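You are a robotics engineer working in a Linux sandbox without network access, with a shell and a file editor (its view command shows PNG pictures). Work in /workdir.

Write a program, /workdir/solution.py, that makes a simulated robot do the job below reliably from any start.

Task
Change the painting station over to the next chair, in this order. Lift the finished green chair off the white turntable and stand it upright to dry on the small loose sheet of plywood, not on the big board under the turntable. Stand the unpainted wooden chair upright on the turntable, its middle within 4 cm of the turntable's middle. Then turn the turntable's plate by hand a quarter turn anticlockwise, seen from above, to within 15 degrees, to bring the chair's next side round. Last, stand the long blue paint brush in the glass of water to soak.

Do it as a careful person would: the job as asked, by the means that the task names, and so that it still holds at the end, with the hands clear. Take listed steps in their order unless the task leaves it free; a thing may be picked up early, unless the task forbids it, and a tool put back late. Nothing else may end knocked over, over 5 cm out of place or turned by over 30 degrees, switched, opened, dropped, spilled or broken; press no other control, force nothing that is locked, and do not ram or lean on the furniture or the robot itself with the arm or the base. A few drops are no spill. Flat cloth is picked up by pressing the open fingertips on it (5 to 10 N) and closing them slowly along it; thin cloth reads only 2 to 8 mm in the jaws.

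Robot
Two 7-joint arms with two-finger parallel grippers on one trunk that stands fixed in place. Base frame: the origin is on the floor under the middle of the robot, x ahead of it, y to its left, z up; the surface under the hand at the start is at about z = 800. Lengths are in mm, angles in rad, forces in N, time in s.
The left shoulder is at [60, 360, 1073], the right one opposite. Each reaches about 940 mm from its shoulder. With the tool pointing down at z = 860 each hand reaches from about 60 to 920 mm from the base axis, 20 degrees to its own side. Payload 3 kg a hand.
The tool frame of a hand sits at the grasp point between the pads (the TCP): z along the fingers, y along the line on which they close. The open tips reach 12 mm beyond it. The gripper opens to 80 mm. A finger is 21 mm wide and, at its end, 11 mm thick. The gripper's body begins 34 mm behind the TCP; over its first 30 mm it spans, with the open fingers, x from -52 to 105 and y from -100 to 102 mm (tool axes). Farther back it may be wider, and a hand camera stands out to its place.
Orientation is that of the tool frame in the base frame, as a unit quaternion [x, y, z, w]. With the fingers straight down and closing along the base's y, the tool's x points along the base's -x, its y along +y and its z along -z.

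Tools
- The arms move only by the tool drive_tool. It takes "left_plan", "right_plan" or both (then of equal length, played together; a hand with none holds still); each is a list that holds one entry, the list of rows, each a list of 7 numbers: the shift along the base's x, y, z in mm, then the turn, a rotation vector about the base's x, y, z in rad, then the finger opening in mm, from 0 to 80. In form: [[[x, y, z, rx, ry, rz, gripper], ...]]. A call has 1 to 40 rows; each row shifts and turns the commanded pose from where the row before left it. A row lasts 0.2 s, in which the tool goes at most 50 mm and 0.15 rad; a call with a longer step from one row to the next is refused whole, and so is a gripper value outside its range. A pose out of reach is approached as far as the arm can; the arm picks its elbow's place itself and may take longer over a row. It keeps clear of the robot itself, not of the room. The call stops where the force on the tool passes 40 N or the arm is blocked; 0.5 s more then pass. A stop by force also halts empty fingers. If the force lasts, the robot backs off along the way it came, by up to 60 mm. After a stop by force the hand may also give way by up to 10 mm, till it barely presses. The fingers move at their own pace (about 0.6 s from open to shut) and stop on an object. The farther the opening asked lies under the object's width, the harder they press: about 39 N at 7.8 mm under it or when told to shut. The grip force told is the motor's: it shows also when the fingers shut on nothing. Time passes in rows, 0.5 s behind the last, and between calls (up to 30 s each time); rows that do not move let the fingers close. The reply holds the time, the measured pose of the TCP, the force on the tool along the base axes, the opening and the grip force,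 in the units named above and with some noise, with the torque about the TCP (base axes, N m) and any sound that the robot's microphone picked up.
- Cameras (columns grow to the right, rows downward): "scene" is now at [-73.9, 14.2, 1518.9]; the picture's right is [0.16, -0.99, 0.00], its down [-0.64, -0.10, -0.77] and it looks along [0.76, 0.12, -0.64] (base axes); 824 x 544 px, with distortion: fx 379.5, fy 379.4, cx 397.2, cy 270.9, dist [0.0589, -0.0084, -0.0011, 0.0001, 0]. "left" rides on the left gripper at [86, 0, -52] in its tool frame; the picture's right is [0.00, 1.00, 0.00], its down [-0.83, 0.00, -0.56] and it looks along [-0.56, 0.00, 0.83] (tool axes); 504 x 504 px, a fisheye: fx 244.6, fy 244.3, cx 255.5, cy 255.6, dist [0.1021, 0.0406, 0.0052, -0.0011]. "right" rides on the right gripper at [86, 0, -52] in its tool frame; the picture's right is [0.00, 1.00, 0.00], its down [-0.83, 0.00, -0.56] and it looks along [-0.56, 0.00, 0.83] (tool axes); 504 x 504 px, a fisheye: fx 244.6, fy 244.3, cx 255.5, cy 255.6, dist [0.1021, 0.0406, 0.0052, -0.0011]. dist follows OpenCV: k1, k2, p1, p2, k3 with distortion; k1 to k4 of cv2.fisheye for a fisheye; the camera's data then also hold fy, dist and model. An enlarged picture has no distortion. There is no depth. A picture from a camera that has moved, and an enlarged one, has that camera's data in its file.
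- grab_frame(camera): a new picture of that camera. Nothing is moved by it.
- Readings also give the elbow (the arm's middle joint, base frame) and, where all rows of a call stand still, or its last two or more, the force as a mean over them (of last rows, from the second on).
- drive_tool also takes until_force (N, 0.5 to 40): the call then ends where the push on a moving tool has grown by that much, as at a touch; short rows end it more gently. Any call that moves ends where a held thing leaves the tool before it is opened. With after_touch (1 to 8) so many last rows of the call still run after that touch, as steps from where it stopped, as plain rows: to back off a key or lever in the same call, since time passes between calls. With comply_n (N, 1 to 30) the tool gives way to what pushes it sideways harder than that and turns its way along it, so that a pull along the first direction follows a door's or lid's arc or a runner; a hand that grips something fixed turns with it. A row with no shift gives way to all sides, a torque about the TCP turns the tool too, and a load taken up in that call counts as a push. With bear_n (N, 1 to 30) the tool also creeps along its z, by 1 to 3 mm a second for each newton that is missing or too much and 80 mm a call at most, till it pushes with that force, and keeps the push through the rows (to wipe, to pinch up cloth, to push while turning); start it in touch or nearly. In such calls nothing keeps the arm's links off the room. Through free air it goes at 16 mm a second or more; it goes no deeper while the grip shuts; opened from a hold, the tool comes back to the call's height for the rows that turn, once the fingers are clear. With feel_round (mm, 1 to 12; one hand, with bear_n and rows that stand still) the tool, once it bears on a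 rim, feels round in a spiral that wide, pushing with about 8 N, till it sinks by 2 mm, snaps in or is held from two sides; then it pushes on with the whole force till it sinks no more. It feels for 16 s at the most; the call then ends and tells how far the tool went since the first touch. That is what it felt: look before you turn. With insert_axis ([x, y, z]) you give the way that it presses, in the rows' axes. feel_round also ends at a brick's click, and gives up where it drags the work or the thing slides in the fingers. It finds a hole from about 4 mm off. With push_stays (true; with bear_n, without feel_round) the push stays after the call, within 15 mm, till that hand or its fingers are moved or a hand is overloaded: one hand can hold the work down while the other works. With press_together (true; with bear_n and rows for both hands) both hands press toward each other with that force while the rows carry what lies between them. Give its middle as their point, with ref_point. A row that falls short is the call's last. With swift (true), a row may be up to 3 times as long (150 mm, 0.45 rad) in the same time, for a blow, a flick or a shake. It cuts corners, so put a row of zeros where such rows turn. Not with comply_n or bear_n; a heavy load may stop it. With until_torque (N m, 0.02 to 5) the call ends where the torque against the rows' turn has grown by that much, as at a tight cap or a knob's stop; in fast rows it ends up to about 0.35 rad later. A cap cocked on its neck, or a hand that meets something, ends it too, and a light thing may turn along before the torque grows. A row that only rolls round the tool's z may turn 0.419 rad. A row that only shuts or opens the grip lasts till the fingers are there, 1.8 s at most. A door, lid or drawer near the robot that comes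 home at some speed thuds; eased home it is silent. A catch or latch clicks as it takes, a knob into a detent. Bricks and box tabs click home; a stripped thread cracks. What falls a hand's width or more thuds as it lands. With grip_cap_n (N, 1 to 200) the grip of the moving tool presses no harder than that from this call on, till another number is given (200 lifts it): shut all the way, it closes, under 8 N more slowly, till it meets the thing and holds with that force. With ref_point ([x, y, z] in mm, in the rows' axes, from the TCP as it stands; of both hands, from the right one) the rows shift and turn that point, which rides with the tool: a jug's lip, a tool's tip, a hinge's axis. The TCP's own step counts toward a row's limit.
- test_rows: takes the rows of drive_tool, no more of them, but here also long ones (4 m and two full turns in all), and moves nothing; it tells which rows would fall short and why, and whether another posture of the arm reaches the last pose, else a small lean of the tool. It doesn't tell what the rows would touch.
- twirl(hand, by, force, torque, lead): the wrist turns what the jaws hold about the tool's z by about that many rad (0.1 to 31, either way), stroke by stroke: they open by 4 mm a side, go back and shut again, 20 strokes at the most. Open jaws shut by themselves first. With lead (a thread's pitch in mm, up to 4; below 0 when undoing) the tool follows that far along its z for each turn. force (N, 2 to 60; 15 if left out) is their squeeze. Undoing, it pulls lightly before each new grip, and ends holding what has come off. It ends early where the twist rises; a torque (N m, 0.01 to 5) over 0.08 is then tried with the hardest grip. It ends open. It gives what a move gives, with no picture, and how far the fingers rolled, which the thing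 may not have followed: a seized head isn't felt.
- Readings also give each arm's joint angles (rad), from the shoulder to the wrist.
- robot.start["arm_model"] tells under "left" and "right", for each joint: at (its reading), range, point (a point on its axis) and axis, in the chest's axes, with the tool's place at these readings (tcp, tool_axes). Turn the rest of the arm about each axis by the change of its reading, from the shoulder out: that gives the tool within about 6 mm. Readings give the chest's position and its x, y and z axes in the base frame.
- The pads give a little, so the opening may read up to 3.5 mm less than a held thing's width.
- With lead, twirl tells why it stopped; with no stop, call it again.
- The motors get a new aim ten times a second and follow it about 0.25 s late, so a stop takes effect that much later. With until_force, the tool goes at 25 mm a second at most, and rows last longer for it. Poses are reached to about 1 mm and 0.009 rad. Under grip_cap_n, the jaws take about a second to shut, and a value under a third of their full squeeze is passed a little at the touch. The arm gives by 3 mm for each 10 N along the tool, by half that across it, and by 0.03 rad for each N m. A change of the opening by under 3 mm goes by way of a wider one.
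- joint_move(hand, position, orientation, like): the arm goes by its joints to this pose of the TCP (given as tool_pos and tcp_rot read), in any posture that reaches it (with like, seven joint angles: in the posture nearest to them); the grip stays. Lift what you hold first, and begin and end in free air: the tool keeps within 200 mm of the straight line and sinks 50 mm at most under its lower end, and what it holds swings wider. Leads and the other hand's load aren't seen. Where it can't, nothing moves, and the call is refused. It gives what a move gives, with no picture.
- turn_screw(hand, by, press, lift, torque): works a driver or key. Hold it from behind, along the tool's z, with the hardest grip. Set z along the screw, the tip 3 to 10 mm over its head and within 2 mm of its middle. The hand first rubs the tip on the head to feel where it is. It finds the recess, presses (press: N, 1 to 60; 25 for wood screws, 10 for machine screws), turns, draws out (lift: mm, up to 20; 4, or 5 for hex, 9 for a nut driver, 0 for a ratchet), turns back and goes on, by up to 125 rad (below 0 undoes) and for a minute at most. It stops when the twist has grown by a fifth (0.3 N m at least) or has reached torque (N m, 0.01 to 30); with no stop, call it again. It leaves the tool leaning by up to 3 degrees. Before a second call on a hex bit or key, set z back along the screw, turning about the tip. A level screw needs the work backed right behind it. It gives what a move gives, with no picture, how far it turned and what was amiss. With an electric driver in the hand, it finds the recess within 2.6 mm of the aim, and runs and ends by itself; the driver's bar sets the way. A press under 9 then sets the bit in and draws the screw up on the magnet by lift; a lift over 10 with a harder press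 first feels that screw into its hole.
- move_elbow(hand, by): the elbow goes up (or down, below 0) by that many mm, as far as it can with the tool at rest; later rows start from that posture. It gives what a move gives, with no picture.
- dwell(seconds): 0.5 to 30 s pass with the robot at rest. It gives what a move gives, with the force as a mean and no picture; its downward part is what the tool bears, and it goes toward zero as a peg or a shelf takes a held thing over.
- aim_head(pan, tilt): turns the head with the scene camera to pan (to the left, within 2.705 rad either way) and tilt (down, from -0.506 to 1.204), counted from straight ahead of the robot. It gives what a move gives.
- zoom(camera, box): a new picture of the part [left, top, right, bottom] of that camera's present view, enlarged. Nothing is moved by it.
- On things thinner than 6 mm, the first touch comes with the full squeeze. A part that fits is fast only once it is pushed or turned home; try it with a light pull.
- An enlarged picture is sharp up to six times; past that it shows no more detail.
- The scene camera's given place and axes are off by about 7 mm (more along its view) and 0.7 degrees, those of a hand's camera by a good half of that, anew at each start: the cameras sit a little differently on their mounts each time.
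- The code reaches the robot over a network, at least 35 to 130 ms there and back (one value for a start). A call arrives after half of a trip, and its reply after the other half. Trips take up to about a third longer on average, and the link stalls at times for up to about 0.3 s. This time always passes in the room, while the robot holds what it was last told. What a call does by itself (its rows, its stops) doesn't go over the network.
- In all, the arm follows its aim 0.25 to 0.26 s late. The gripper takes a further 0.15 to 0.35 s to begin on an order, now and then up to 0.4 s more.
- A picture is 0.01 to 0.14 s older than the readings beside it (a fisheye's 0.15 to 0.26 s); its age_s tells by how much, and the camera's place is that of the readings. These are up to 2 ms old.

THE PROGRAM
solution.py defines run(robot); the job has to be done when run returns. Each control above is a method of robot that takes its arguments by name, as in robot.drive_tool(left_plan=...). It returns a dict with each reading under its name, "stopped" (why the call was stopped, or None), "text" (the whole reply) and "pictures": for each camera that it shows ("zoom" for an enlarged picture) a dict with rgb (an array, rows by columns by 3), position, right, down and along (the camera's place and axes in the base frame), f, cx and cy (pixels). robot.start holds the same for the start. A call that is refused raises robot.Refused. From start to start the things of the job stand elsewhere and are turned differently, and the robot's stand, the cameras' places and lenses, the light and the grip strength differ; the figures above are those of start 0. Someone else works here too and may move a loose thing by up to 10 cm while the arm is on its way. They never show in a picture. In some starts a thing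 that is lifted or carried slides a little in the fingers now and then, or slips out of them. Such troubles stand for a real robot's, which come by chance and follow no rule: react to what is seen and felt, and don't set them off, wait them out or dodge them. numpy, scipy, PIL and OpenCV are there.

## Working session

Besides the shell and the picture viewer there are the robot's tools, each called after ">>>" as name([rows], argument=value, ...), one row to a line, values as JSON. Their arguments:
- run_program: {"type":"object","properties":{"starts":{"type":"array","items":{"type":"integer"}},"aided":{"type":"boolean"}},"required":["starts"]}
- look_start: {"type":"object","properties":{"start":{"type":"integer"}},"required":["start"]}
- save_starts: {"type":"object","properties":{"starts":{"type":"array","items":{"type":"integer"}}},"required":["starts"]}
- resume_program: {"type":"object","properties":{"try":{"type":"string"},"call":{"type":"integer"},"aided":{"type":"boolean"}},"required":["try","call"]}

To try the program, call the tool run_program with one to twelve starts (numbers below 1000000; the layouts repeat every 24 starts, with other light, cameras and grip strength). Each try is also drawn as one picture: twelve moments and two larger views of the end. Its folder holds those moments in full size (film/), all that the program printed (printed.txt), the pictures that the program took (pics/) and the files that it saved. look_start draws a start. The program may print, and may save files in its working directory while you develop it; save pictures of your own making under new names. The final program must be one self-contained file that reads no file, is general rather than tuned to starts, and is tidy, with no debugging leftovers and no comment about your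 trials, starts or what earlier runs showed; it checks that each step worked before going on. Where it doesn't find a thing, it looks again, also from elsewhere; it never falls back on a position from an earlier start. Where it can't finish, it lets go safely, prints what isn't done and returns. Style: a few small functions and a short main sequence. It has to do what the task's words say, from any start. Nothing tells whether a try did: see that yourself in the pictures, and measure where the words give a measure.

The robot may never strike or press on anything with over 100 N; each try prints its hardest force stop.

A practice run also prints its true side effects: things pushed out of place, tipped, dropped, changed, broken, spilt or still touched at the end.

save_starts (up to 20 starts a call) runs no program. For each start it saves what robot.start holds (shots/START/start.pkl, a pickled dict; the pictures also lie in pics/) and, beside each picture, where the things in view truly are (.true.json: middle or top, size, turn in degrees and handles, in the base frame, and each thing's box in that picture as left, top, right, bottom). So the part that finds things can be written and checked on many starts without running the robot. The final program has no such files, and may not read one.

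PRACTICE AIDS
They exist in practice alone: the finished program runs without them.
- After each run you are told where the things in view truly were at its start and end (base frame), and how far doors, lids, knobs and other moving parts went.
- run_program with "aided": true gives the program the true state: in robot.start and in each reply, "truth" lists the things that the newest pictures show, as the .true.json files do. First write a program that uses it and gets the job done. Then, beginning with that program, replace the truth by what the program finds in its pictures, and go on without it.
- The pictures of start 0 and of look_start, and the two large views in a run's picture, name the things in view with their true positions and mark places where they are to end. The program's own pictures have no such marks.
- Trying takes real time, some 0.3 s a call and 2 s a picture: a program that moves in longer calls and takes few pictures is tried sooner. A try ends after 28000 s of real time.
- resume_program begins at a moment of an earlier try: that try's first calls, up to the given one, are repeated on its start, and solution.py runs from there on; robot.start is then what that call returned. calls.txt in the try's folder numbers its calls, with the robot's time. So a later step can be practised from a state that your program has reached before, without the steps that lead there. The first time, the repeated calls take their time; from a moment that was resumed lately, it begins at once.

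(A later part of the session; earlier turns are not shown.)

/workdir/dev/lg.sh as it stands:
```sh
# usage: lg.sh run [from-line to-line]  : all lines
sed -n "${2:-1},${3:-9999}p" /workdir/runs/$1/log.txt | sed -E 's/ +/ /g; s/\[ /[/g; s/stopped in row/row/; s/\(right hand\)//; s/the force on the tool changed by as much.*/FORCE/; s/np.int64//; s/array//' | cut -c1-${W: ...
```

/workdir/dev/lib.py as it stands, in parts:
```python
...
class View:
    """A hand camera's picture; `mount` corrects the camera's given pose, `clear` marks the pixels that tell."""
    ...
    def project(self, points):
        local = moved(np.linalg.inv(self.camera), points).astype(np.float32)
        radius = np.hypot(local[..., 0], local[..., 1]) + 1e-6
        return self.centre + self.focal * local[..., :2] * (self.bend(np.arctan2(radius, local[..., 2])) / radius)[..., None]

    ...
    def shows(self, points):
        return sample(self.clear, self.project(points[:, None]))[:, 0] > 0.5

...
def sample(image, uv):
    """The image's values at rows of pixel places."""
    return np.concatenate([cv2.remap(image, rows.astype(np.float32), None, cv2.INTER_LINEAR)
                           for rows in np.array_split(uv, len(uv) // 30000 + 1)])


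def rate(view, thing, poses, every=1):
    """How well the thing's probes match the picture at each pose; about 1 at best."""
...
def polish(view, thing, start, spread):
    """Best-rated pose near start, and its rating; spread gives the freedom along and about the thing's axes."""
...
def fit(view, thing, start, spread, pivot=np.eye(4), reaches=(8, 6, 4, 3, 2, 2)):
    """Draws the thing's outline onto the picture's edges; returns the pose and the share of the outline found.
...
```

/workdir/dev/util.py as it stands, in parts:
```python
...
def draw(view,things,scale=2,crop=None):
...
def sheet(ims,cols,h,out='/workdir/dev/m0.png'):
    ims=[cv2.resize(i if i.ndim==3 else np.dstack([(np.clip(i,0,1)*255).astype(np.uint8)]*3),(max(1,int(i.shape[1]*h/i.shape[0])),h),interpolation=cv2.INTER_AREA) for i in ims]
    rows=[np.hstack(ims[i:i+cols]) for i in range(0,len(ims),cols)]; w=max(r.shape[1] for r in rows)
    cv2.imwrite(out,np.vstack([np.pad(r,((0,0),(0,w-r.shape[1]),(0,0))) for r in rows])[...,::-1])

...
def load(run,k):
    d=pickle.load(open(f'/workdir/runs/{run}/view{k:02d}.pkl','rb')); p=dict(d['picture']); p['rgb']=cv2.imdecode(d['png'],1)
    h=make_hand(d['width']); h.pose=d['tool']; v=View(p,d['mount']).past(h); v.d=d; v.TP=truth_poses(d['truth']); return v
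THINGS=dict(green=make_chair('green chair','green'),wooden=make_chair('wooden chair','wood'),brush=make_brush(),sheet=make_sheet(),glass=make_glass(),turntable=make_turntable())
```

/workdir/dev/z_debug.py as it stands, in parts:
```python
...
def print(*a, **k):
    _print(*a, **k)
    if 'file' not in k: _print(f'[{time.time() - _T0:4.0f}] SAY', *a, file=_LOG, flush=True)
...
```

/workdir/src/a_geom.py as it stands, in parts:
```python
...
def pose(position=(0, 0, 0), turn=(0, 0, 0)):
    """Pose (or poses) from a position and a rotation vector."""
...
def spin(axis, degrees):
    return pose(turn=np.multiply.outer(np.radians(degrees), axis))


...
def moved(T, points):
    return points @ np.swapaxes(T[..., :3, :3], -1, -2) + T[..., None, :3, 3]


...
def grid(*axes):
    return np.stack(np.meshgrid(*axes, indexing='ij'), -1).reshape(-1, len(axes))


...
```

View /workdir/dev/m0.png

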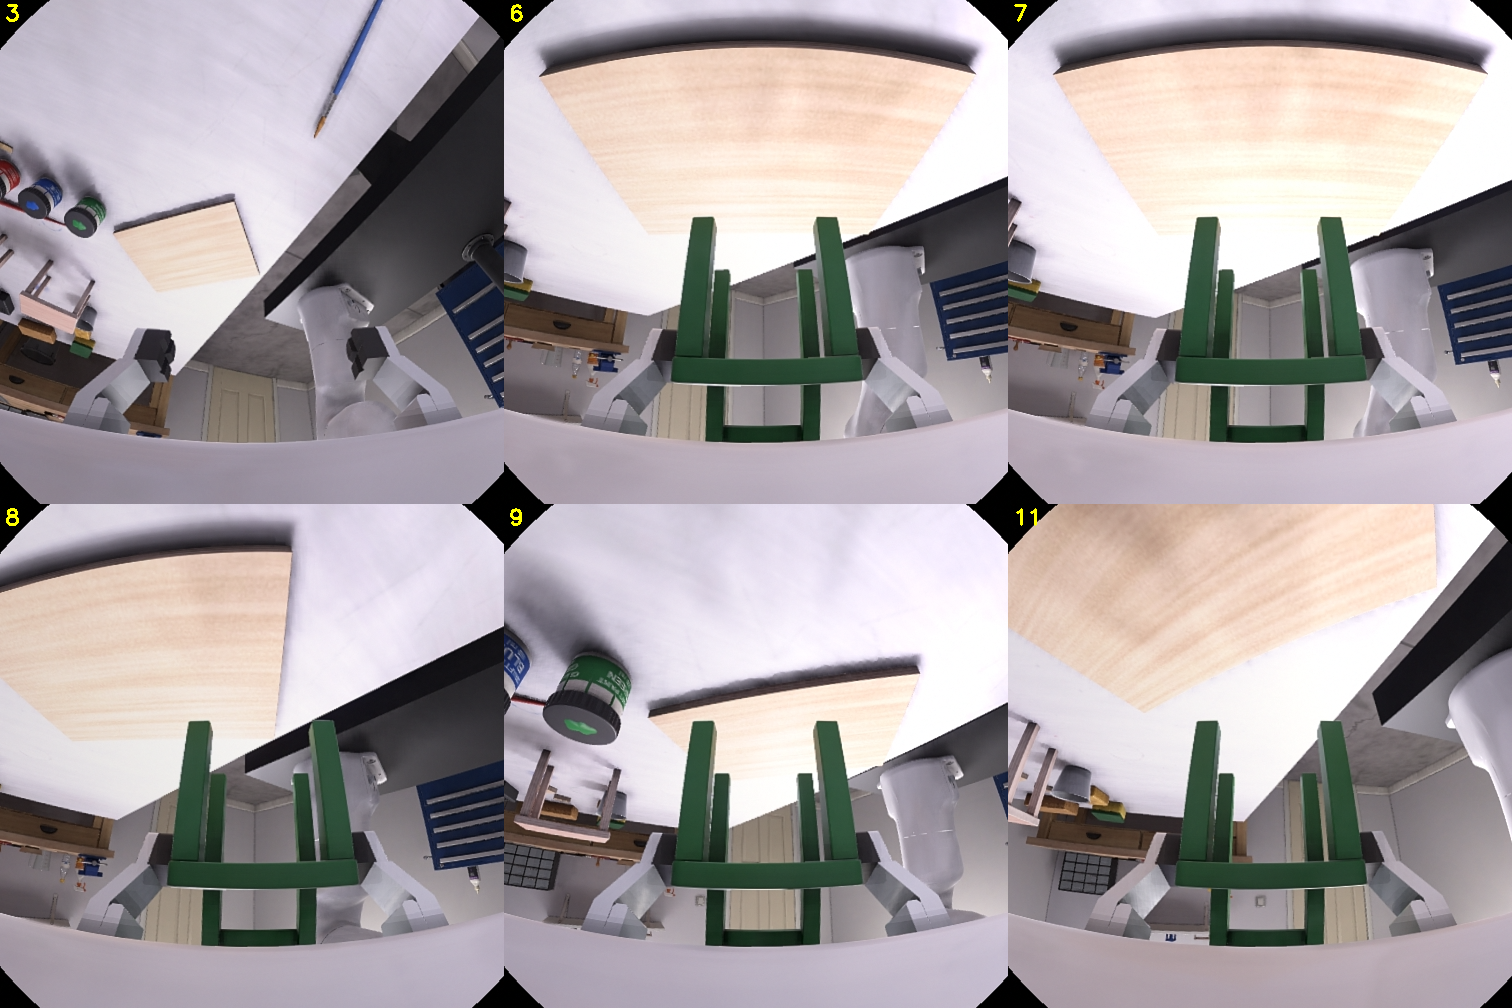

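```bash
cd /workdir/dev; cat > t18.py <<'E'
from util import *
for run in ['008_start4']+['009_start%d'%i for i in (0,1,2,3,5,10)]:
    out=[]
    for f in sorted(glob.glob(f'../runs/{run}/view*.pkl'))[:24]:
        rgb=cv2.imdecode(pickle.load(open(f,'rb'))['png'],1)
        r,g,b=cv2.split(np.log(cv2.GaussianBlur(rgb.astype(np.float32),(0,0),.7)+12)); light,burnt=(r+g+b)/3,rgb[...,2]>250
        neutral=(light>=np.percentile(light[~burnt],55))&~burnt
        out.append(int(100*np.percentile((r-b)[neutral],35)))
    print(run,out)
ims=[]
for k in (9,12):
    v=load('009_start1',k); th=THINGS['wooden']; at,sh=fit(v,th,v.TP['wooden'],(15,15,0,0,0,.15)); print(sh,rate(v,th,at[None]))
    ims+=[draw(v,[(th,at)],1),v.maps['wood'],v.maps['warm']]
sheet(ims,3,504)
E
python3 t18.py; cd ..; sh dev/lg.sh 009_start5 | grep -v ' #[0-9]* \(joint\)' | awk '/Done: stand the green/{f=1} f' | grep -v 'track \(brush\|glass\|plywood\|green\)' | head -75
```

```text
008_start4 [-7, -7, -7, -6, -8, -8, -7, -8, -9, -8, -10, -9, -9, -10, -9, -9, -7, -7, -6, -8]
009_start0 [-5, -5, -5, -3, -7, -14, 0, 0, -2, -3, 1, 1, -4, -4, -4, -8, -4, -4, -5, -5, -4, -4, -2]
009_start1 [-10, -10, -11, -9, -13, -13, -10, -10, -12, -11, -12, -11, -11, -12, -12, -11, -12, -12, -11, -12, -12, -11, -13, -13]
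009_start2 [3, 3, 4, 4, 4, 4, 4, 1, 1, 4, 4, 2, 2, 1, 2, 2, 2, 4, 2, 2, 4, 4, 3, 4]
009_start3 [-6, -6, -5, -4, -8, -8, -4, -5, -7, -7, -7, -7, -7, -6, -6, -3, -4, -6, -6, -6, -6, -5, -6, -5]
009_start5 [-12, -11, -11, -10, -12, -13, -10, -10, -10, -12, -12, -13, -14, -13, -12, -12, -12, -13, -13, -13, -13, -13]
009_start10 [-9, -11, -8, -6, -10, -9, -10, -7, -6, -9, -9, -11, -9, -8, -9, -8, -6, -6]
0.6467118263244629 [0.44]
0.593043327331543 [0.31]
[255] SAY Done: stand the green chair on the plywood sheet
[257] PLAN wooden chair to turntable ((28), 67, ([0. , -36.9, 150.2]), 'z', [-0.46, -0.66, -0.59])
[273] #46 VIEW 9 q [0.16, 0.56, -0.08, 1.32, -0.67, 1.89, -0.88]
[274] track wooden chair True 0.75 [609.5 -524.4 885. ] yaw 144.8 tilt 0.0 TRUE [611.0, -523.0, 885.0] yaw 145.0 tilt 0
[278] #47 drive r t 121.5 [662.7 -450.5 991.8] F [0.1 -0.2 -0.1] w 80.2 
[284] #49 VIEW 10 q [0.13, 0.64, -0.07, 1.44, -0.65, 1.72, -0.77]
[284] track wooden chair True 0.73 [609.8 -524.1 885. ] yaw 144.6 tilt 0.0 TRUE [611.0, -523.0, 885.0] yaw 145.0 tilt 0
[290] #50 drive r t 127.2 [632.1 -494. 951.3] F [1. -0.2 1.1] w 80.2 {'until_force': 3} 
[295] #51 drive r t 129.3 [632.2 -493.9 951.4] F [0.1 -0.5 0.4] w 66.9 
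[295] pick ok
[304] #52 drive r t 132.6 [632.8 -493.3 1060.8] F [-0.4 -0.3 -1.1] w 66.9 
[310] #53 drive r t 135.2 [770.1 -427.5 1061.3] F [0. 0.4 -0.3] w 0.0 row 11 : the held thing left the tool; the commanded pose is now the measured one 
[310] put RAISED Failed('the hand was stopped: row 11 : the held thing left the tool; the commanded pose is now the measured one')
[310] SAY Trying again: the hand was stopped: row 11 : the held thing left the tool; the commanded pose is now the measured one
[311] #54 drive r t 136.2 [769. -427.7 1092. ] F [0.7 -0.4 0.4] w 0.0 
[315] #55 drive r t 138.7 [768.8 -427.8 1092.3] F [0. -0.4 0.5] w 80.1 
[321] #58 VIEW 11 q [0.38, 0.73, -0.09, 0.99, -0.74, 1.7, -1.25]
[353] search wooden chair 150 0.68 [694.1 -358.3 840.6] yaw 178.7 tilt 79.7 TRUE [695.0, -358.0, 842.0] yaw -180.0 tilt 81
[357] PLAN wooden chair to turntable ((55), 67, ([0., 29., 63.]), 'z', [0.01, -0.08, -1.0])
[397] #64 VIEW 12 q [0.08, 0.24, -0.1, 1.72, -0.06, 1.16, 1.6]
[397] track wooden chair True 0.71 [694.8 -358.5 843.5] yaw 179.4 tilt 80.4 TRUE [695.0, -358.0, 842.0] yaw -180.0 tilt 81
[400] #65 drive r t 182.5 [691.6 -378.8 936.8] F [0.1 -0.7 -0.1] w 80.1 
[405] #67 VIEW 13 q [0.09, 0.39, -0.1, 1.91, -0.07, 0.82, 1.62]
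[407] track wooden chair True 0.57 [694.9 -358.7 843.3] yaw 179.1 tilt 80.2 TRUE [695.0, -358.0, 842.0] yaw -180.0 tilt 81
[413] #68 drive r t 189.4 [692.7 -385.2 868.6] F [0.2 -0.4 -0.3] w 80.1 {'until_force': 3} 
[416] #69 drive r t 191.6 [692.8 -385.4 868.8] F [0.7 0. 2.4] w 68.9 
[416] pick ok
[426] #70 drive r t 196.5 [693.1 -386.3 1048.7] F [-0.3 0.2 -1.2] w 68.9 
[438] #71 drive r t 202.0 [894.1 -395.9 1044.8] F [-0.8 0.6 -0.1] w 68.9 
[442] #73 VIEW 14 q [-0.28, 0.73, 0.37, 1.31, 2.28, 0.18, 0.56]
[444] hold wooden chair shift 0.0 [923.2 -391.1 1067.1] yaw 102.1 tilt 0.2 TRUE [926.0, -390.0, 1065.0] yaw 102.0 tilt 5 assumed [923.2 -391.1 1067.1] yaw 102.1 tilt 0.2 
[445] track turntable False 0.10 [921.4 -391.6 800. ] yaw 12.0 tilt 0.0 TRUE [923.0, -391.0, 880.0] yaw 179.0 tilt None
[450] #74 drive r t 207.2 [893. -394. 1045.1] F [0.3 -0.1 0.1] w 68.9 
[453] #75 drive r t 208.4 [890.7 -397. 973.6] F [-0.4 -0.1 0.3] w 68.9 
[457] #77 VIEW 15 q [-0.26, 0.8, 0.29, 1.35, 2.44, 0.3, 0.4]
[458] hold wooden chair shift 0.0 [920. -391.9 995.4] yaw 102.1 tilt 0.2 TRUE [923.0, -391.0, 993.0] yaw 102.0 tilt 5 assumed [920. -391.9 995.4] yaw 102.1 tilt 0.2 
[459] track turntable True 0.89 [923.7 -390.3 800. ] yaw 12.0 tilt 0.0 TRUE [923.0, -391.0, 880.0] yaw 179.0 tilt None
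[464] #78 drive r t 212.5 [894.3 -395.6 972.7] F [0.7 0. -0.2] w 68.9 
[467] #79 drive r t 214.1 [895.2 -394.4 955.6] F [0.1 -0.5 0.1] w 68.9 {'until_force': 3.0} 
[472] #80 drive r t 216.6 [895.5 -394.4 947.8] F [0. -0.1 0.4] w 68.9 {'until_force': 2.0} row 10 : FORCE
[474] #81 drive r t 218.7 [895.3 -394.3 947.1] F [1. -0.3 1. ] w 80.0 
[477] #82 drive r t 220.7 [830. -408.7 966.5] F [0.1 -0.6 -1. ] w 80.0 
[479] #83 drive r t 222.2 [830.2 -409.6 1111.1] F [-0.5 -0.1 0.3] w 80.0 
[479] put ok
[488] #88 VIEW 16 q [0.11, 0.3, -0.17, 1.67, 0.28, 0.6, 1.78]
[490] search wooden chair 150 0.91 [918.4 -392. 965. ] yaw 101.1 tilt 0.0 TRUE [919.0, -391.0, 965.0] yaw 102.0 tilt 0
[490] SAY Done: stand the wooden chair on the turntable
[507] #94 drive r t 243.7 [886.6 -265.2 1085.9] F [0. 0. -0.4] w 0.0 
[510] #95 drive r t 246.2 [895.7 -271.6 925.4] F [-0.7 0.3 0.4] w 0.0 
[512] #96 drive r t 247.8 [897.2 -271.7 908.4] F [-1. 0.2 0.2] w 0.0 {'until_force': 3.5} 
[517] #97 drive r t 251.0 [896.2 -271.4 895.9] F [-0.1 -0.5 0.1] w 0.0 {'until_force': 2.5} row 13 : FORCE
[530] #98 drive r t 258.7 [804. -418.2 895.8] F [0.4 0.9 4.3] w 0.0 {'bear_n': 4} 
[532] #99 drive r t 260.5 [803.6 -417.6 924.5] F [-0.6 -0.5 -0.8] w 0.0 
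[535] #100 drive r t 262.9 [795.3 -411.5 1086.3] F [-0.6 -0.2 -1.2] w 0.0 
[535] drag_plate ok
[538] #101 drive r t 265.2 [795.3 -411.4 1086.4] F [-0.2 -0.4 0. ] w 79.6 
[543] #104 VIEW 17 q [-0.04, 0.28, 0.0, 1.71, -0.12, 0.57, -1.96]
[591] search wooden chair 150 0.70 [915.1 -406.2 965. ] yaw -81.3 tilt 0.0 TRUE [923.0, -395.0, 965.0] yaw -171.0 tilt 0
[630] #107 drive r t 303.6 [791.4 -407. 1088.2] F [-0.1 -0.1 0.3] w 0.0 
[633] #108 drive r t 305.9 [804.2 -416.1 924.6] F [0.3 -0.1 0.2] w 0.0 
[636] #109 drive r t 307.5 [803.1 -414. 907.8] F [-0.2 0. 0.8] w 0.0 {'until_force': 3.5} 
[642] #110 drive r t 310.8 [804.7 -415.3 895.5] F [-0.1 0. 0.5] w 0.0 {'until_force': 2.5} row 14 : FORCE
[659] #111 drive r t 318.4 [893.8 -272.1 896. ] F [-0.4 -1.2 4.4] w 0.0 {'bear_n': 4} 
[663] #112 drive r t 320.2 [893.9 -272.2 924.1] F [0.5 -1.5 0. ] w 0.0 
[666] #113 drive r t 322.5 [880.4 -265.1 1087.8] F [0.7 -0.5 0.2] w 0.0 
[666] drag_plate ok
[669] #114 drive r t 325.1 [880.5 -264.6 1088.2] F [0.6 -0.2 -0.5] w 79.8 
[676] #117 VIEW 18 q [0.32, 0.57, -0.02, 1.29, -0.88, 1.21, -1.49]
[677] search wooden chair 150 0.93 [917.3 -391.9 965. ] yaw 100.9 tilt 0.0 TRUE [919.0, -391.0, 965.0] yaw 102.0 tilt 0
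[688] #119 drive r t 336.5 [886.6 -265.7 1085.8] F [1. 0.1 -0.8] w 0.1 
[692] #120 drive r t 339.0 [896.7 -269.4 925.4] F [0.2 -0.6 -0.7] w 0.1 
[694] #121 drive r t 340.6 [895.9 -271.7 908.2] F [-0.4 0.4 0.7] w 0.1 {'until_force': 3.5} 
[700] #122 drive r t 343.9 [896.9 -272. 895.7] F [-0.6 0.4 0.4] w 0.1 {'until_force': 2.5} row 14 : FORCE
[718] #123 drive r t 351.6 [804.1 -419.2 895.9] F [-0.7 -0.1 2.7] w 0.1 {'bear_n': 4} 
[721] #124 drive r t 353.4 [805. -419.2 925. ] F [-0.2 0.2 0. ] w 0.1 
```

View /workdir/dev/m0.png

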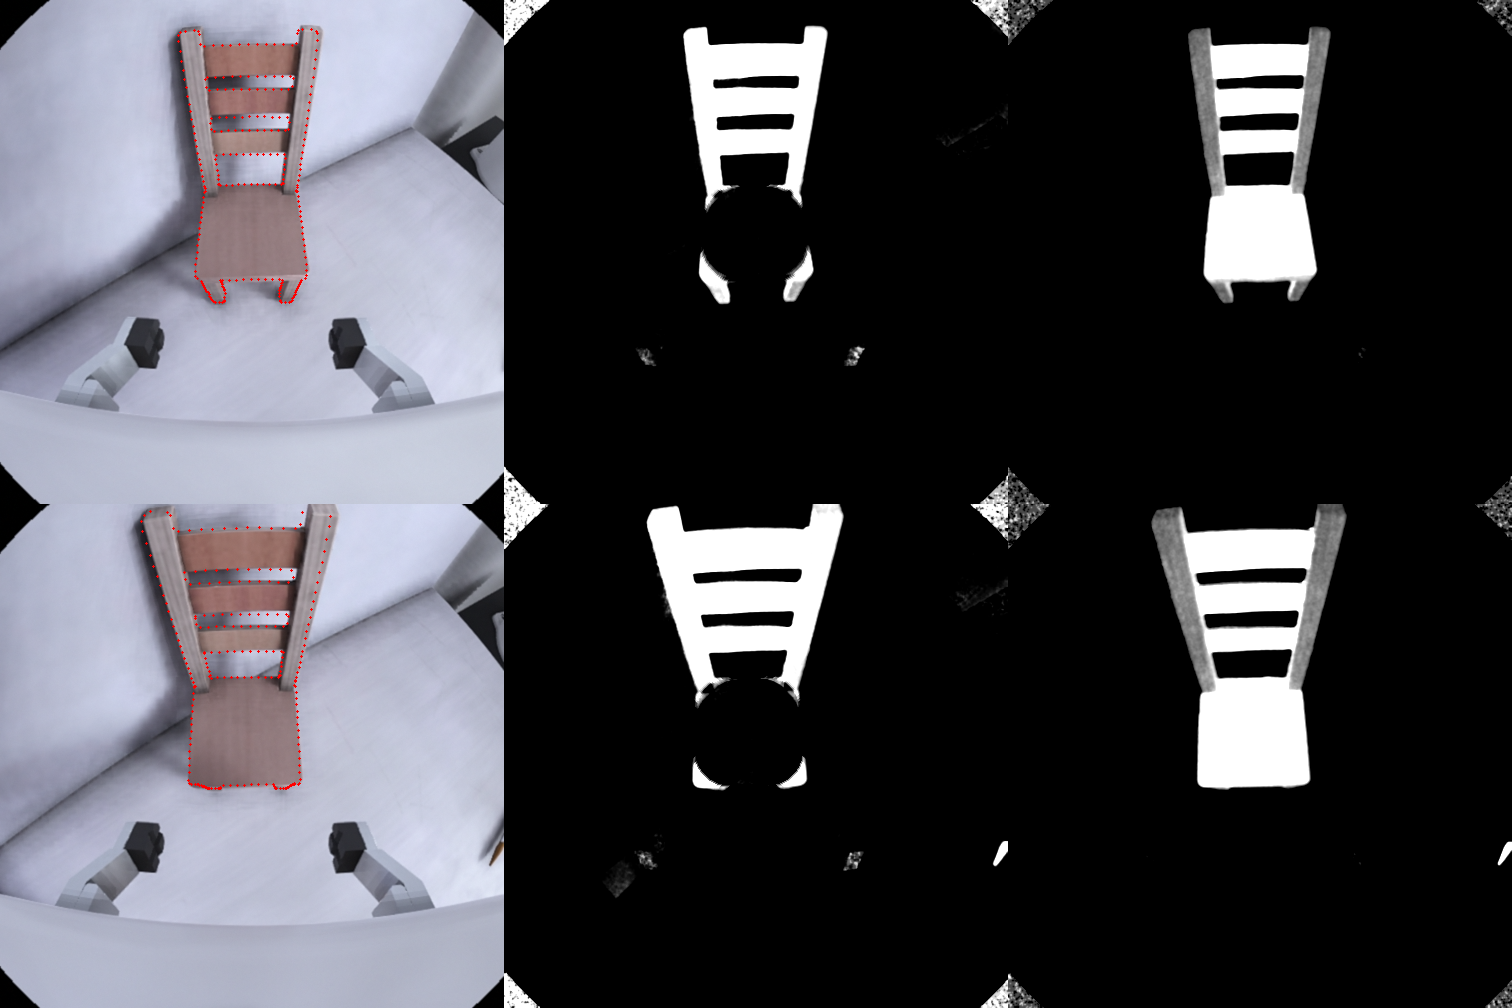

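```bash
cd /workdir/dev; cat > t19.py <<'E'
from util import *
ims=[]
for k in (17,19,14):
    v=load('009_start5',k); th=THINGS['wooden']; at,sh=fit(v,th,v.TP['wooden'],(15,15,0,0,0,.15)); print(sh,rate(v,th,at[None]),[round(float(sample(v.maps[c],v.project(moved(at,p))[None]).mean()),2) for p,c,w_ in th.probes])
    ims+=[draw(v,[],1),v.maps['wood']]
sheet(ims[::2]+ims[1::2],3,504)
E
python3 t19.py; cd ..; sh dev/lg.sh 009_start3 | grep -v ' #[0-9]* \(joint\)' | awk '/Done: turn the/{f=1} f' | grep -v 'track \(wooden\|plywood\|green\)' | W=170 head -100 | cut -c1-170
```

```text
0.8871134519577026 [0.67] [1.0, 1.0, 1.0, 0.67]
0.8849915862083435 [0.67] [1.0, 1.0, 1.0, 0.66]
0.22582855820655823 [0.09] [0.0, 0.48, 0.0, 0.25]
[366] SAY Done: turn the plate a quarter turn
[367] PLAN brush to glass ((18), 6, ([-58.1, 0. , 12.6]), 'z', [-0.29, 0.41, -0.87])
[382] #79 VIEW 13 q [0.13, -0.71, -0.07, 2.68, 0.4, 1.45, 0.93]
[383] track glass True 1.18 [421.2 -104.9 800. ] yaw 0.0 tilt 0.0 TRUE [422.0, -104.0, 846.0] yaw -120.0 tilt 0
[384] track brush True 0.99 [340. -282. 804.3] yaw -54.8 tilt 0.0 TRUE [340.0, -281.0, 805.0] yaw -55.0 tilt 0
[389] #80 drive r t 197.5 [326.4 -262.9 876.6] F [0. 0.3 1.4] w 33.5 
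[394] #82 VIEW 14 q [0.22, -0.24, -0.07, 2.91, 0.63, 0.82, 0.58]
[394] track brush True 1.00 [340.5 -284.3 804.3] yaw -55.0 tilt 0.0 TRUE [340.0, -281.0, 805.0] yaw -55.0 tilt 0
[399] #83 drive r t 203.1 [306.3 -236.7 829.2] F [0.7 -1.4 -0.5] w 33.5 {'until_force': 3.5} 
[403] #84 drive r t 206.5 [307.7 -236.3 815.8] F [-0.2 0.5 -0.2] w 33.5 {'until_force': 2.5} row 14 : FORCE
[404] #85 drive r t 207.3 [307.8 -236.1 816.9] F [0.5 -0.9 -1.2] w 33.5 
[407] #86 drive r t 209.7 [307.7 -236.2 816.8] F [0. 1.5 0.4] w 4.4 
[407] pick ok
[414] #87 drive r t 214.1 [307.9 -235.6 960.9] F [-0.4 0.5 -0.4] w 4.4 
[419] #88 drive r t 217.4 [362.6 -198.1 1112.4] F [0.2 0.1 0.2] w 4.4 
[424] #90 VIEW 15 q [0.24, 0.05, -0.26, 2.29, 0.88, 2.21, 0.59]
[424] hold brush shift 42.9 [363.3 -199.5 1060.4] yaw -40.1 tilt 76.9 TRUE [375.0, -208.0, 1058.0] yaw -39.0 tilt 62 assumed [374.8 -209.2 1054.7] yaw -40.0 tilt 61.9 
[425] track glass False 0.51 [421.2 -104.9 800. ] yaw 0.0 tilt 0.0 TRUE [422.0, -104.0, 846.0] yaw -120.0 tilt 0
[431] #91 drive r t 222.0 [362.7 -198.1 1112. ] F [0. -0.3 0.1] w 4.3 
[433] #92 drive r t 223.0 [381.3 -213.5 1102.1] F [0.3 0. 0.1] w 4.3 
[438] #94 VIEW 16 q [0.22, 0.08, -0.27, 2.22, 0.82, 2.18, 0.56]
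[438] hold brush shift 0.0 [385.3 -217.7 1050.8] yaw -39.7 tilt 72.0 TRUE [397.0, -226.0, 1049.0] yaw -39.0 tilt 57 assumed [385.3 -217.7 1050.8] yaw -39.7 tilt 72.0 
[439] track glass True 1.12 [420.7 -105.3 800. ] yaw 0.0 tilt 0.0 TRUE [422.0, -104.0, 846.0] yaw -120.0 tilt 0
[445] #95 drive r t 228.2 [401.6 -87.6 1103. ] F [0. -0.2 -0.1] w 4.3 
[455] #96 drive r t 233.8 [400.9 -87.8 1013.3] F [-0.6 0.1 -0.5] w 4.3 {'until_force': 3.0} row 25 : FORCE
[455] put RAISED Failed("the hand was stopped on its way down: row 25 : FORCE
[455] SAY Trying again: the hand was stopped on its way down: row 25 : FORCE
[459] #97 drive r t 235.6 [401.1 -88.9 1043.7] F [-1.1 -1.1 0.1] w 4.3 
[472] #98 drive r t 243.9 [581.1 -364.8 888.1] F [-0.6 0.4 -0.4] w 4.3 
[476] #100 VIEW 17 q [-0.01, 0.18, -0.01, 2.42, -1.21, 0.39, -1.25]
[477] hold brush shift 40.6 [546.4 -328.9 863.6] yaw 134.5 tilt 13.9 TRUE [543.0, -325.0, 876.0] yaw 134.0 tilt 1 assumed [540.7 -323.1 875.3] yaw 134.5 tilt 0.2 
[481] #101 drive r t 248.0 [582.2 -365.3 923.7] F [0.8 0.3 -0.7] w 4.3 
[487] #102 drive r t 250.8 [592.1 -323.8 884.8] F [0.1 0.3 1.1] w 4.3 
[490] #104 VIEW 18 q [-0.35, 0.22, 0.37, 2.46, -0.41, 0.2, -2.74]
[491] hold brush shift 0.0 [537.6 -322.4 873.3] yaw 179.3 tilt 0.2 TRUE [535.0, -323.0, 885.0] yaw 179.0 tilt 12 assumed [537.6 -322.4 873.3] yaw 179.3 tilt 0.2 
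[493] #105 drive r t 253.4 [593.6 -323.7 884.9] F [-0.5 0.1 -1.1] w 4.3 
[499] #106 drive r t 257.0 [593.9 -323.5 826.7] F [0.2 0.1 -0.1] w 4.3 {'until_force': 3.0} 
[505] #107 drive r t 260.0 [593.8 -323.5 815.6] F [0. 0.1 -0.1] w 4.3 {'until_force': 2.0} row 12 : FORCE
[507] #108 drive r t 262.2 [593.8 -323.4 815.6] F [0.1 -0.3 0. ] w 34.4 
[510] #109 drive r t 264.1 [573.1 -323.6 883.5] F [0.1 -0.4 -0.5] w 34.4 
[513] #110 drive r t 266.1 [572.7 -323.2 1085. ] F [-0.1 0.3 -0.5] w 34.4 
[513] put ok
[515] #111 drive r t 268.8 [573.2 -323.1 1085.3] F [0.4 0.6 -0.8] w 79.6 
[521] #114 VIEW 19 q [-0.22, 0.0, 0.29, 2.0, 0.01, 1.28, -3.07]
[522] search brush 150 0.98 [528.5 -323.6 804.3] yaw 179.6 tilt 0.0 TRUE [535.0, -323.0, 805.0] yaw 179.0 tilt 0
[524] track glass True 0.69 [421.3 -103.6 800. ] yaw 0.0 tilt 0.0 TRUE [422.0, -104.0, 846.0] yaw -120.0 tilt 0
[528] PLAN brush to glass ((0), 6, ([-37., 0., 9.]), 'z', [0.0, 0.0, -1.0])
[539] #117 VIEW 20 q [0.08, -0.13, -0.01, 2.19, -0.0, 1.08, -3.06]
[540] track glass True 0.87 [421.8 -102.9 800. ] yaw 0.0 tilt 0.0 TRUE [422.0, -104.0, 846.0] yaw -120.0 tilt 0
[541] track brush True 0.98 [527.2 -323.3 804.3] yaw 179.4 tilt 0.0 TRUE [535.0, -323.0, 805.0] yaw 179.0 tilt 0
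[545] #118 drive r t 282.3 [564. -324.5 883.2] F [-0.6 -0.3 0.6] w 33.7 
[550] #120 VIEW 21 q [0.08, 0.19, -0.01, 2.38, -0.0, 0.58, -3.06]
[550] track brush True 1.00 [527.4 -321.2 804.3] yaw 179.0 tilt 0.0 TRUE [535.0, -323.0, 805.0] yaw 179.0 tilt 0
[555] #121 drive r t 287.8 [564.7 -321. 825. ] F [-0.4 -0.8 0.4] w 33.7 {'until_force': 3.5} 
[559] #122 drive r t 291.2 [565. -321.8 812.2] F [0. -0.5 -0.4] w 33.7 {'until_force': 2.5} row 13 : FORCE
[560] #123 drive r t 292.0 [564. -321.8 813. ] F [0.7 -0.3 -0.6] w 33.7 
[565] #124 drive r t 294.2 [564.8 -321.8 813.3] F [0.3 -0.1 -1.2] w 5.6 
[565] pick ok
[574] #125 drive r t 298.6 [563.8 -321.3 956.6] F [-0.2 0.6 -0.5] w 5.6 
[591] #126 drive r t 307.2 [464.8 -214.1 1089.4] F [0.5 0.4 0. ] w 5.6 
[597] #128 VIEW 22 q [0.44, 0.45, -0.27, 1.58, 0.31, 2.38, 0.17]
[597] hold brush shift 25.1 [462.5 -213.9 1074.1] yaw 2.1 tilt 69.0 TRUE [466.0, -214.0, 1058.0] yaw 2.0 tilt 72 assumed [467.9 -213.6 1051. ] yaw 2.4 tilt 72.0 
[597] track glass True 1.30 [422.2 -105.1 800. ] yaw 0.0 tilt 0.0 TRUE [422.0, -104.0, 846.0] yaw -120.0 tilt 0
[603] #129 drive r t 311.6 [402.4 -104.8 1090.6] F [0.1 -0.9 0.5] w 5.6 
[621] #130 drive r t 319.6 [404. -104.6 951.6] F [0.6 -0.9 1. ] w 5.6 {'until_force': 3.0} row 37 : FORCE
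[621] put RAISED Failed("the hand was stopped on its way down: row 37 : FORCE
[621] SAY Trying again: the hand was stopped on its way down: row 37 : FORCE
[628] #131 drive r t 321.9 [404.2 -104.8 1017.4] F [-0.1 0.4 0.1] w 5.6 
[647] #132 drive r t 330.5 [575. -323.5 880.8] F [-0.3 0.8 0. ] w 5.6 
[653] #134 VIEW 23 q [-0.08, 0.22, 0.14, 2.35, -0.06, 0.57, -3.02]
[653] hold brush shift 30.4 [560.9 -323.4 876.6] yaw 179.7 tilt 6.7 TRUE [545.0, -323.0, 874.0] yaw 180.0 tilt 4 assumed [537.7 -323.3 871.7] yaw 179.7 tilt 0.3 
[657] #135 drive r t 334.1 [575.3 -324. 911.3] F [0.3 0.5 -1. ] w 5.6 
[660] #136 drive r t 335.1 [552.9 -322.7 880.2] F [-0.2 0.3 0.2] w 5.6 
[665] #138 VIEW 24 q [-0.08, 0.15, 0.14, 2.5, -0.08, 0.37, -3.0]
[666] hold brush shift 0.0 [539.5 -322.6 874.3] yaw 179.6 tilt 0.3 TRUE [524.0, -322.0, 870.0] yaw 180.0 tilt 2 assumed [539.5 -322.6 874.3] yaw 179.6 tilt 0.3 
[669] #139 drive r t 337.9 [552. -322.8 880.4] F [-0.3 0.9 -0.1] w 5.6 
[678] #140 drive r t 341.5 [551.5 -324.3 821.9] F [-0.5 0.3 -0.6] w 5.6 {'until_force': 3.0} 
[682] #141 drive r t 343.5 [551.8 -323.2 815.7] F [-0.5 -0.1 -0.4] w 5.6 {'until_force': 2.0} row 7 : FORCE
[686] #142 drive r t 345.7 [552. -323.2 815.7] F [0. 0.9 0.2] w 34.0 
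[689] #143 drive r t 347.7 [543.9 -323.7 885.4] F [-0.4 -0.1 -0.3] w 34.0 
[692] #144 drive r t 349.7 [542.5 -323.4 1083.5] F [0.5 -0.6 -0.3] w 34.0 
[692] put ok
[696] #145 drive r t 351.9 [542.6 -323.4 1083.6] F [0.2 0.2 0.6] w 79.9 
[704] #148 VIEW 25 q [-0.04, -0.01, 0.11, 2.01, 0.01, 1.28, -3.08]
[704] search brush 150 0.99 [517.2 -322.7 804.3] yaw 179.3 tilt 0.0 TRUE [523.0, -323.0, 805.0] yaw 179.0 tilt 0
[705] track glass True 0.69 [421.4 -103.9 800. ] yaw 0.0 tilt 0.0 TRUE [422.0, -104.0, 846.0] yaw -120.0 tilt 0
[712] PLAN brush to glass ((10), 6, ([-55., 0., 9.]), 'z', [0.0, 0.0, -1.0])
[723] #151 VIEW 26 q [0.12, -0.11, -0.05, 2.17, -0.01, 1.08, -3.06]
[724] track glass True 0.81 [421.8 -103.5 800. ] yaw 0.0 tilt 0.0 TRUE [422.0, -104.0, 846.0] yaw -120.0 tilt 0
[724] track brush True 0.97 [518.6 -322.3 804.3] yaw 179.3 tilt 0.0 TRUE [523.0, -323.0, 805.0] yaw 179.0 tilt 0
[731] #152 drive r t 366.6 [572.2 -321.5 884.2] F [-0.6 0.1 0.2] w 34.3 
[736] #154 VIEW 27 q [0.11, 0.2, -0.04, 2.35, 0.01, 0.59, -3.07]
[736] track brush True 1.00 [514.7 -320.9 804.3] yaw 179.0 tilt 0.0 TRUE [523.0, -323.0, 805.0] yaw 179.0 tilt 0
[743] #155 drive r t 372.4 [570.1 -322.4 824.2] F [-0.4 0.2 -0.3] w 34.3 {'until_force': 3.5} 
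[749] #156 drive r t 375.6 [571. -321.5 812. ] F [-0.1 -0.5 0.6] w 34.3 {'until_force': 2.5} row 12 : FORCE
[750] #157 drive r t 376.4 [570. -322.4 813.3] F [0. -0.6 0. ] w 34.3 
[754] #158 drive r t 378.8 [570. -322.4 813.2] F [-0.1 0.1 -0.1] w 0.0 
[757] #159 drive r t 381.0 [570. -322.4 813.2] F [0.1 -0.5 -0.4] w 34.2 
[760] #160 drive r t 383.0 [570.6 -322.4 883.6] F [0.1 0.2 -0.4] w 34.2 
[763] #161 drive r t 385.0 [569.6 -322.4 1082.4] F [0.1 -0.1 -0.7] w 34.2 
```

View /workdir/dev/m0.png

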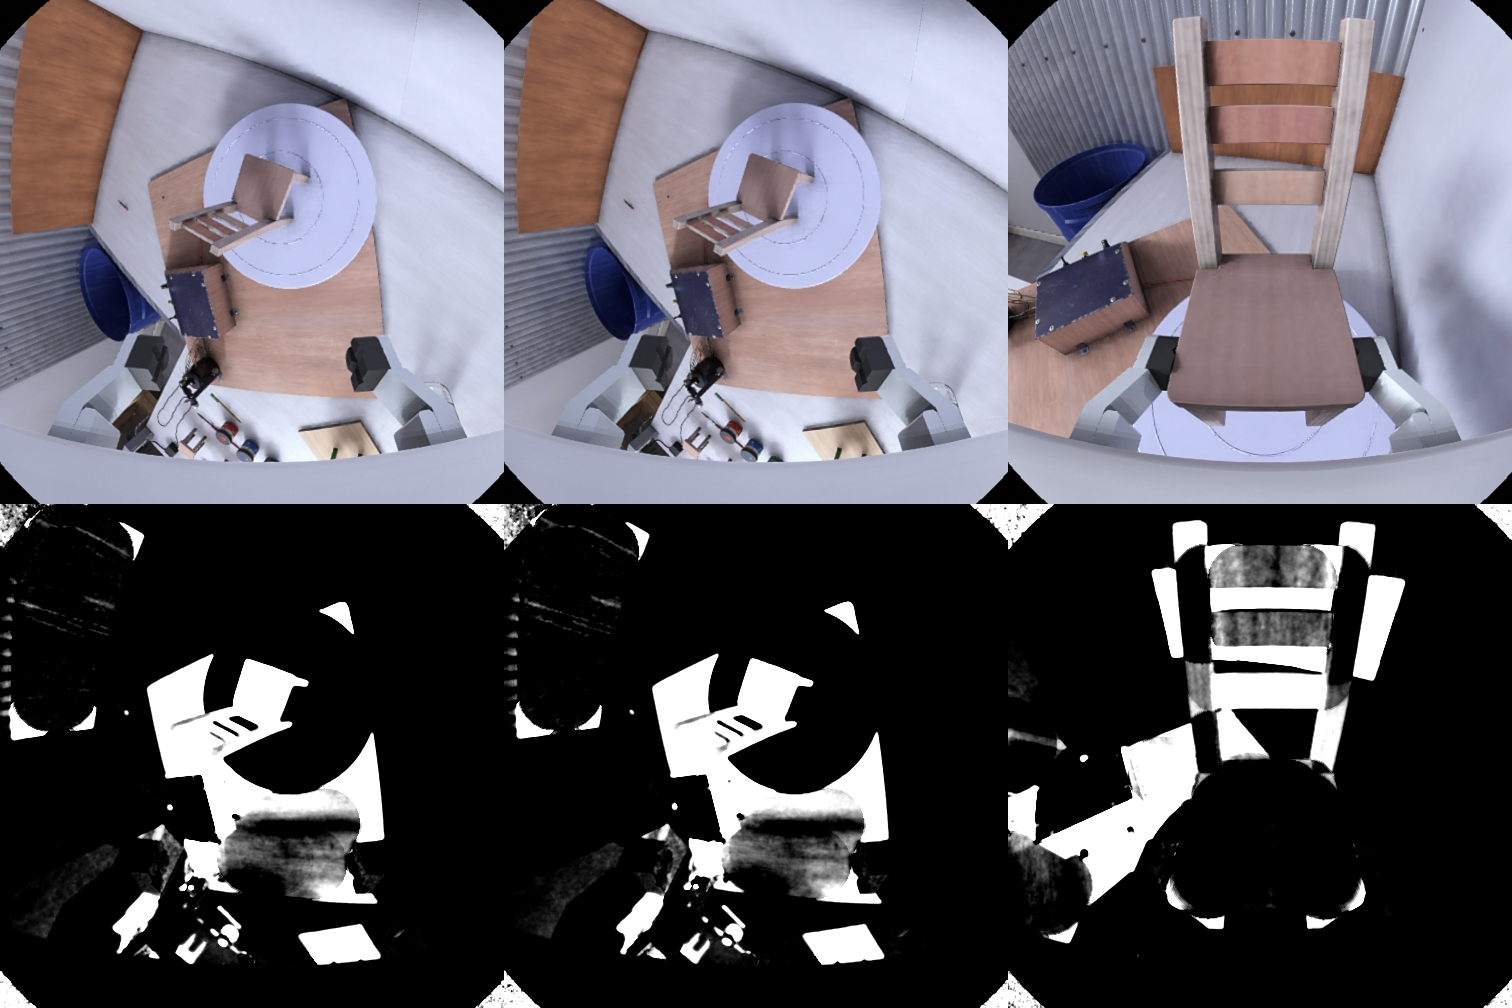

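```bash
cd /workdir/dev; cat > t20.py <<'E'
from util import *
ims=[]
for k in (15,17,22,23):
    v=load('009_start3',k); t=v.d['truth']['blue art brush']; true=pose(t['centre'])@spin(Z,t['yaw'])@spin(Y,t['tilt']); w=View(v.picture,v.d['mount']); th=THINGS['brush']
    print([round(float(sample(v.maps[c],v.project(moved(true,p))[None]).mean()),2) for p,c,w_ in th.probes])
    ims+=[draw(w,[(th,true)],2)[:,380:640],cv2.resize(np.uint8(255*np.dstack([v.maps['warm'],0*v.maps['warm'],v.maps['blue']])),None,fx=2,fy=2)[:,380:640]]
sheet(ims,8,800)
E
python3 t20.py
```

```text
[0.56, 0.0, 0.0, 0.0, 0.0, 0.0]
[0.76, 0.0, 0.0, 0.0, 0.0, 0.0]
[0.43, 0.07, 0.0, 0.56, 0.0, 0.0]
[0.62, 0.0, 0.12, 0.0, 0.0, 0.0]
```

View /workdir/dev/m0.png

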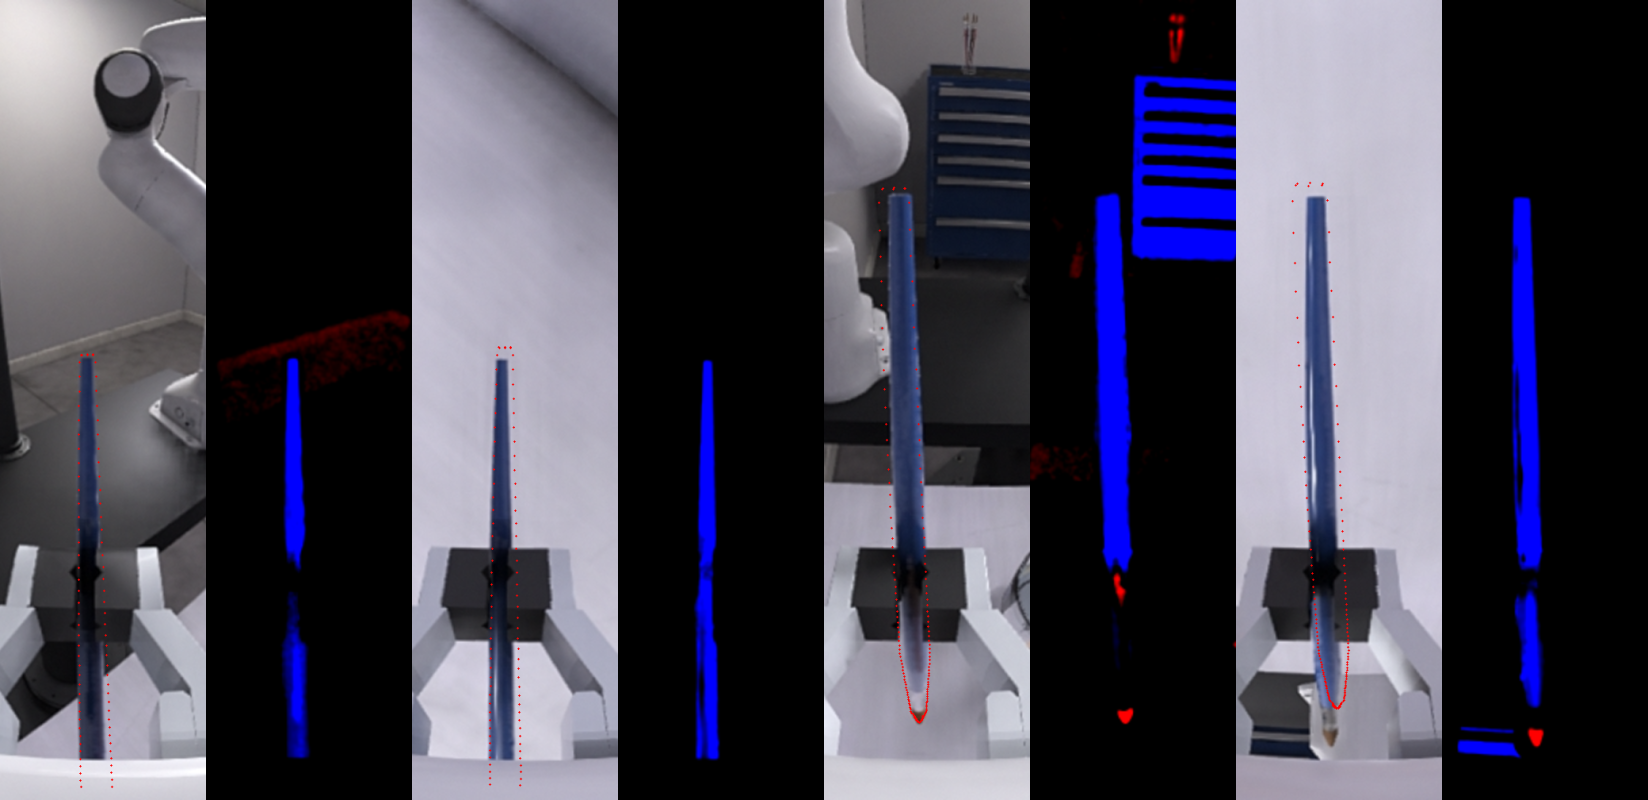

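```bash
cd /workdir; for r in 0 1 2 3 5 10; do W=170 sh dev/lg.sh 009_start$r | grep ' hold ' | sed "s/^/$r /" | grep -v '^0 \|^3 .*brush' ; done; cd dev; cat > t21.py <<'E'
from util import *
# colour profile along the lying brush in close views
xs=np.arange(-124,124,2.); b=THINGS['brush']
for run,k in (('008_start4',17),('009_start3',14),('009_start3',21),('009_start3',20),('008_start4',16)):
    v=load(run,k); at=v.TP['brush']; at,_=polish(v,b,at,np.array([0,2,0,0,0,.02])); P=moved(at,grid(xs,[0],[0])); ok=v.shows(P)
    s=lambda c: sample(v.maps[c],v.project(P)[None])[0]
    print(''.join('.' if not o else 'B' if x>.5 else 'w' if y>.5 else '-' for o,x,y in zip(ok,s('blue'),s('warm'))))
print(''.join('|' if x%20==0 else ' ' for x in xs), xs[2])
E
python3 t21.py
```

```text
1 [214] hold green chair shift 2.8 [336.3 201.2 955.2] yaw 26.9 tilt 0.7 TRUE [336.0, 201.0, 955.0] yaw 28.0 tilt 1 assumed [336.7 202.9 955. ] yaw 27.4 tilt 0.3 
1 [479] hold wooden chair shift 6.7 [921.2 -340.5 994.8] yaw 30.3 tilt 4.0 TRUE [922.0, -340.0, 993.0] yaw 31.0 tilt 2 assumed [922.9 -339.8 994.3] yaw 30.3 tilt 0.4 
1 [699] hold brush shift 25.2 [488.8 -84.6 864.9] yaw 135.0 tilt 8.0 TRUE [488.0, -85.0, 875.0] yaw 135.0 tilt 1 assumed [489.2 -85. 874.4] yaw 135.0 tilt 0.1 
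1 [827] hold brush shift 0.0 [406.4 -202.9 1053. ] yaw 40.5 tilt 72.0 TRUE [406.0, -203.0, 1056.0] yaw 41.0 tilt 72 assumed [406.4 -202.9 1053. ] yaw 40.5 tilt 72.0 
2 [305] hold green chair shift 6.1 [378.1 129.3 953.9] yaw -35.3 tilt 1.9 TRUE [377.0, 125.0, 955.0] yaw -35.0 tilt 0 assumed [375.8 126.1 954.7] yaw -34.9 tilt 0.4 
2 [400] hold wooden chair shift 6.1 [924.7 -391.2 991.1] yaw 163.5 tilt 2.2 TRUE [926.0, -391.0, 994.0] yaw 165.0 tilt 0 assumed [924.1 -390.6 994.3] yaw 164.5 tilt 0.4 
2 [602] hold brush shift 7.4 [486.4 -251.6 871.9] yaw 134.9 tilt 2.0 TRUE [491.0, -257.0, 875.0] yaw 135.0 tilt 17 assumed [489.5 -254.6 873.9] yaw 134.9 tilt 0.3 
2 [707] hold brush shift 4.7 [371.7 -415.8 1057. ] yaw 20.5 tilt 71.5 TRUE [372.0, -416.0, 1056.0] yaw 22.0 tilt 74 assumed [372.2 -415.6 1053.1] yaw 20.5 tilt 72.5 
3 [173] hold green chair shift 3.6 [428.6 92. 954.5] yaw -37.8 tilt 0.9 TRUE [428.0, 90.0, 956.0] yaw -38.0 tilt 0 assumed [426.4 91. 956.5] yaw -37.4 tilt 0.2 
3 [276] hold wooden chair shift 3.7 [971.6 -338.2 991.3] yaw -47.9 tilt 0.8 TRUE [971.0, -341.0, 991.0] yaw -48.0 tilt 0 assumed [971.2 -341.5 991.2] yaw -47.9 tilt 0.1 
5 [199] hold green chair shift 35.2 [459.1 28.3 938.2] yaw -128.1 tilt 11.2 TRUE [460.0, 30.0, 941.0] yaw -128.0 tilt 9 assumed [467.9 23.8 953.7] yaw -128.1 tilt 0.3 
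5 [216] hold green chair shift 3.4 [468.8 27.3 953.6] yaw -143.1 tilt 0.8 TRUE [470.0, 29.0, 954.0] yaw -143.0 tilt 3 assumed [470.3 25.2 953.6] yaw -143.3 tilt 0.2 
5 [444] hold wooden chair shift 0.0 [923.2 -391.1 1067.1] yaw 102.1 tilt 0.2 TRUE [926.0, -390.0, 1065.0] yaw 102.0 tilt 5 assumed [923.2 -391.1 1067.1] yaw 102.1 tilt 0.2 
5 [458] hold wooden chair shift 0.0 [920. -391.9 995.4] yaw 102.1 tilt 0.2 TRUE [923.0, -391.0, 993.0] yaw 102.0 tilt 5 assumed [920. -391.9 995.4] yaw 102.1 tilt 0.2 
10 [221] hold green chair shift 5.7 [535.5 -459.3 952.1] yaw -140.6 tilt 3.0 TRUE [535.0, -456.0, 953.0] yaw -141.0 tilt 1 assumed [534.9 -457.5 953.5] yaw -140.6 tilt 0.3 
10 [333] hold wooden chair shift 3.0 [516.2 -1071.1 994.3] yaw -167.6 tilt 0.5 TRUE [517.0, -1070.0, 993.0] yaw -167.0 tilt 0 assumed [514. -1072.1 993.4] yaw -167.8 tilt 0.
10 [477] hold brush shift 14.7 [391.5 -725.9 1062.6] yaw -120.6 tilt 66.9 TRUE [390.0, -728.0, 1059.0] yaw -121.0 tilt 72 assumed [389.5 -729.2 1052.5] yaw -120.8 tilt 71.9 
--------BBBBBBBBBBBBBBBBBBBBBBBBBBBBBBBBBBBBBBBBBBBBBBBBBBBBBBBBBBBBBB--------BBBBBBBBBBBB----------------wwwwwwwwwwwwww----
------BBBBBBBBBBBBBBBBBBBBBBBBBBBBBBBBBBBBBBBBBBBBBBBBBBBBBBBBBBBBBBBBBBBBBBBBBBBBBBBBBBBB---------------wwwwwwwwwww........
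--------BBBBBBBBBBBBBBBBBBBBBBBBBBBBBBBBBBBBBBBBBBBBBBBBBBBBBBBBBBBBBBBBBBBBBBBBBBBBBBBBBBBB---------------wwwwwwwwwwwww----
----------BBBBBBBBBBBBBBBBBBBBBBBBBBBBBBBBBBBBBBBBBBBBBBBBBBBBBBBBBBBBBBBBBBBBBBBBBBBBBBBB----------------wwwwwwwwwwwww-----
--------BBBBBBBBBBBBBBBBBBBBBBBBBBBBBBBBBBBBBBBBBBBBBBBBBBBBBBBBBBBBBBBBBBBBBBBBBBBBBBBBBB---------------wwwwwwwwwwwwww-----
  |         |         |         |         |         |         |         |         |         |         |         |         |  -120.0
```

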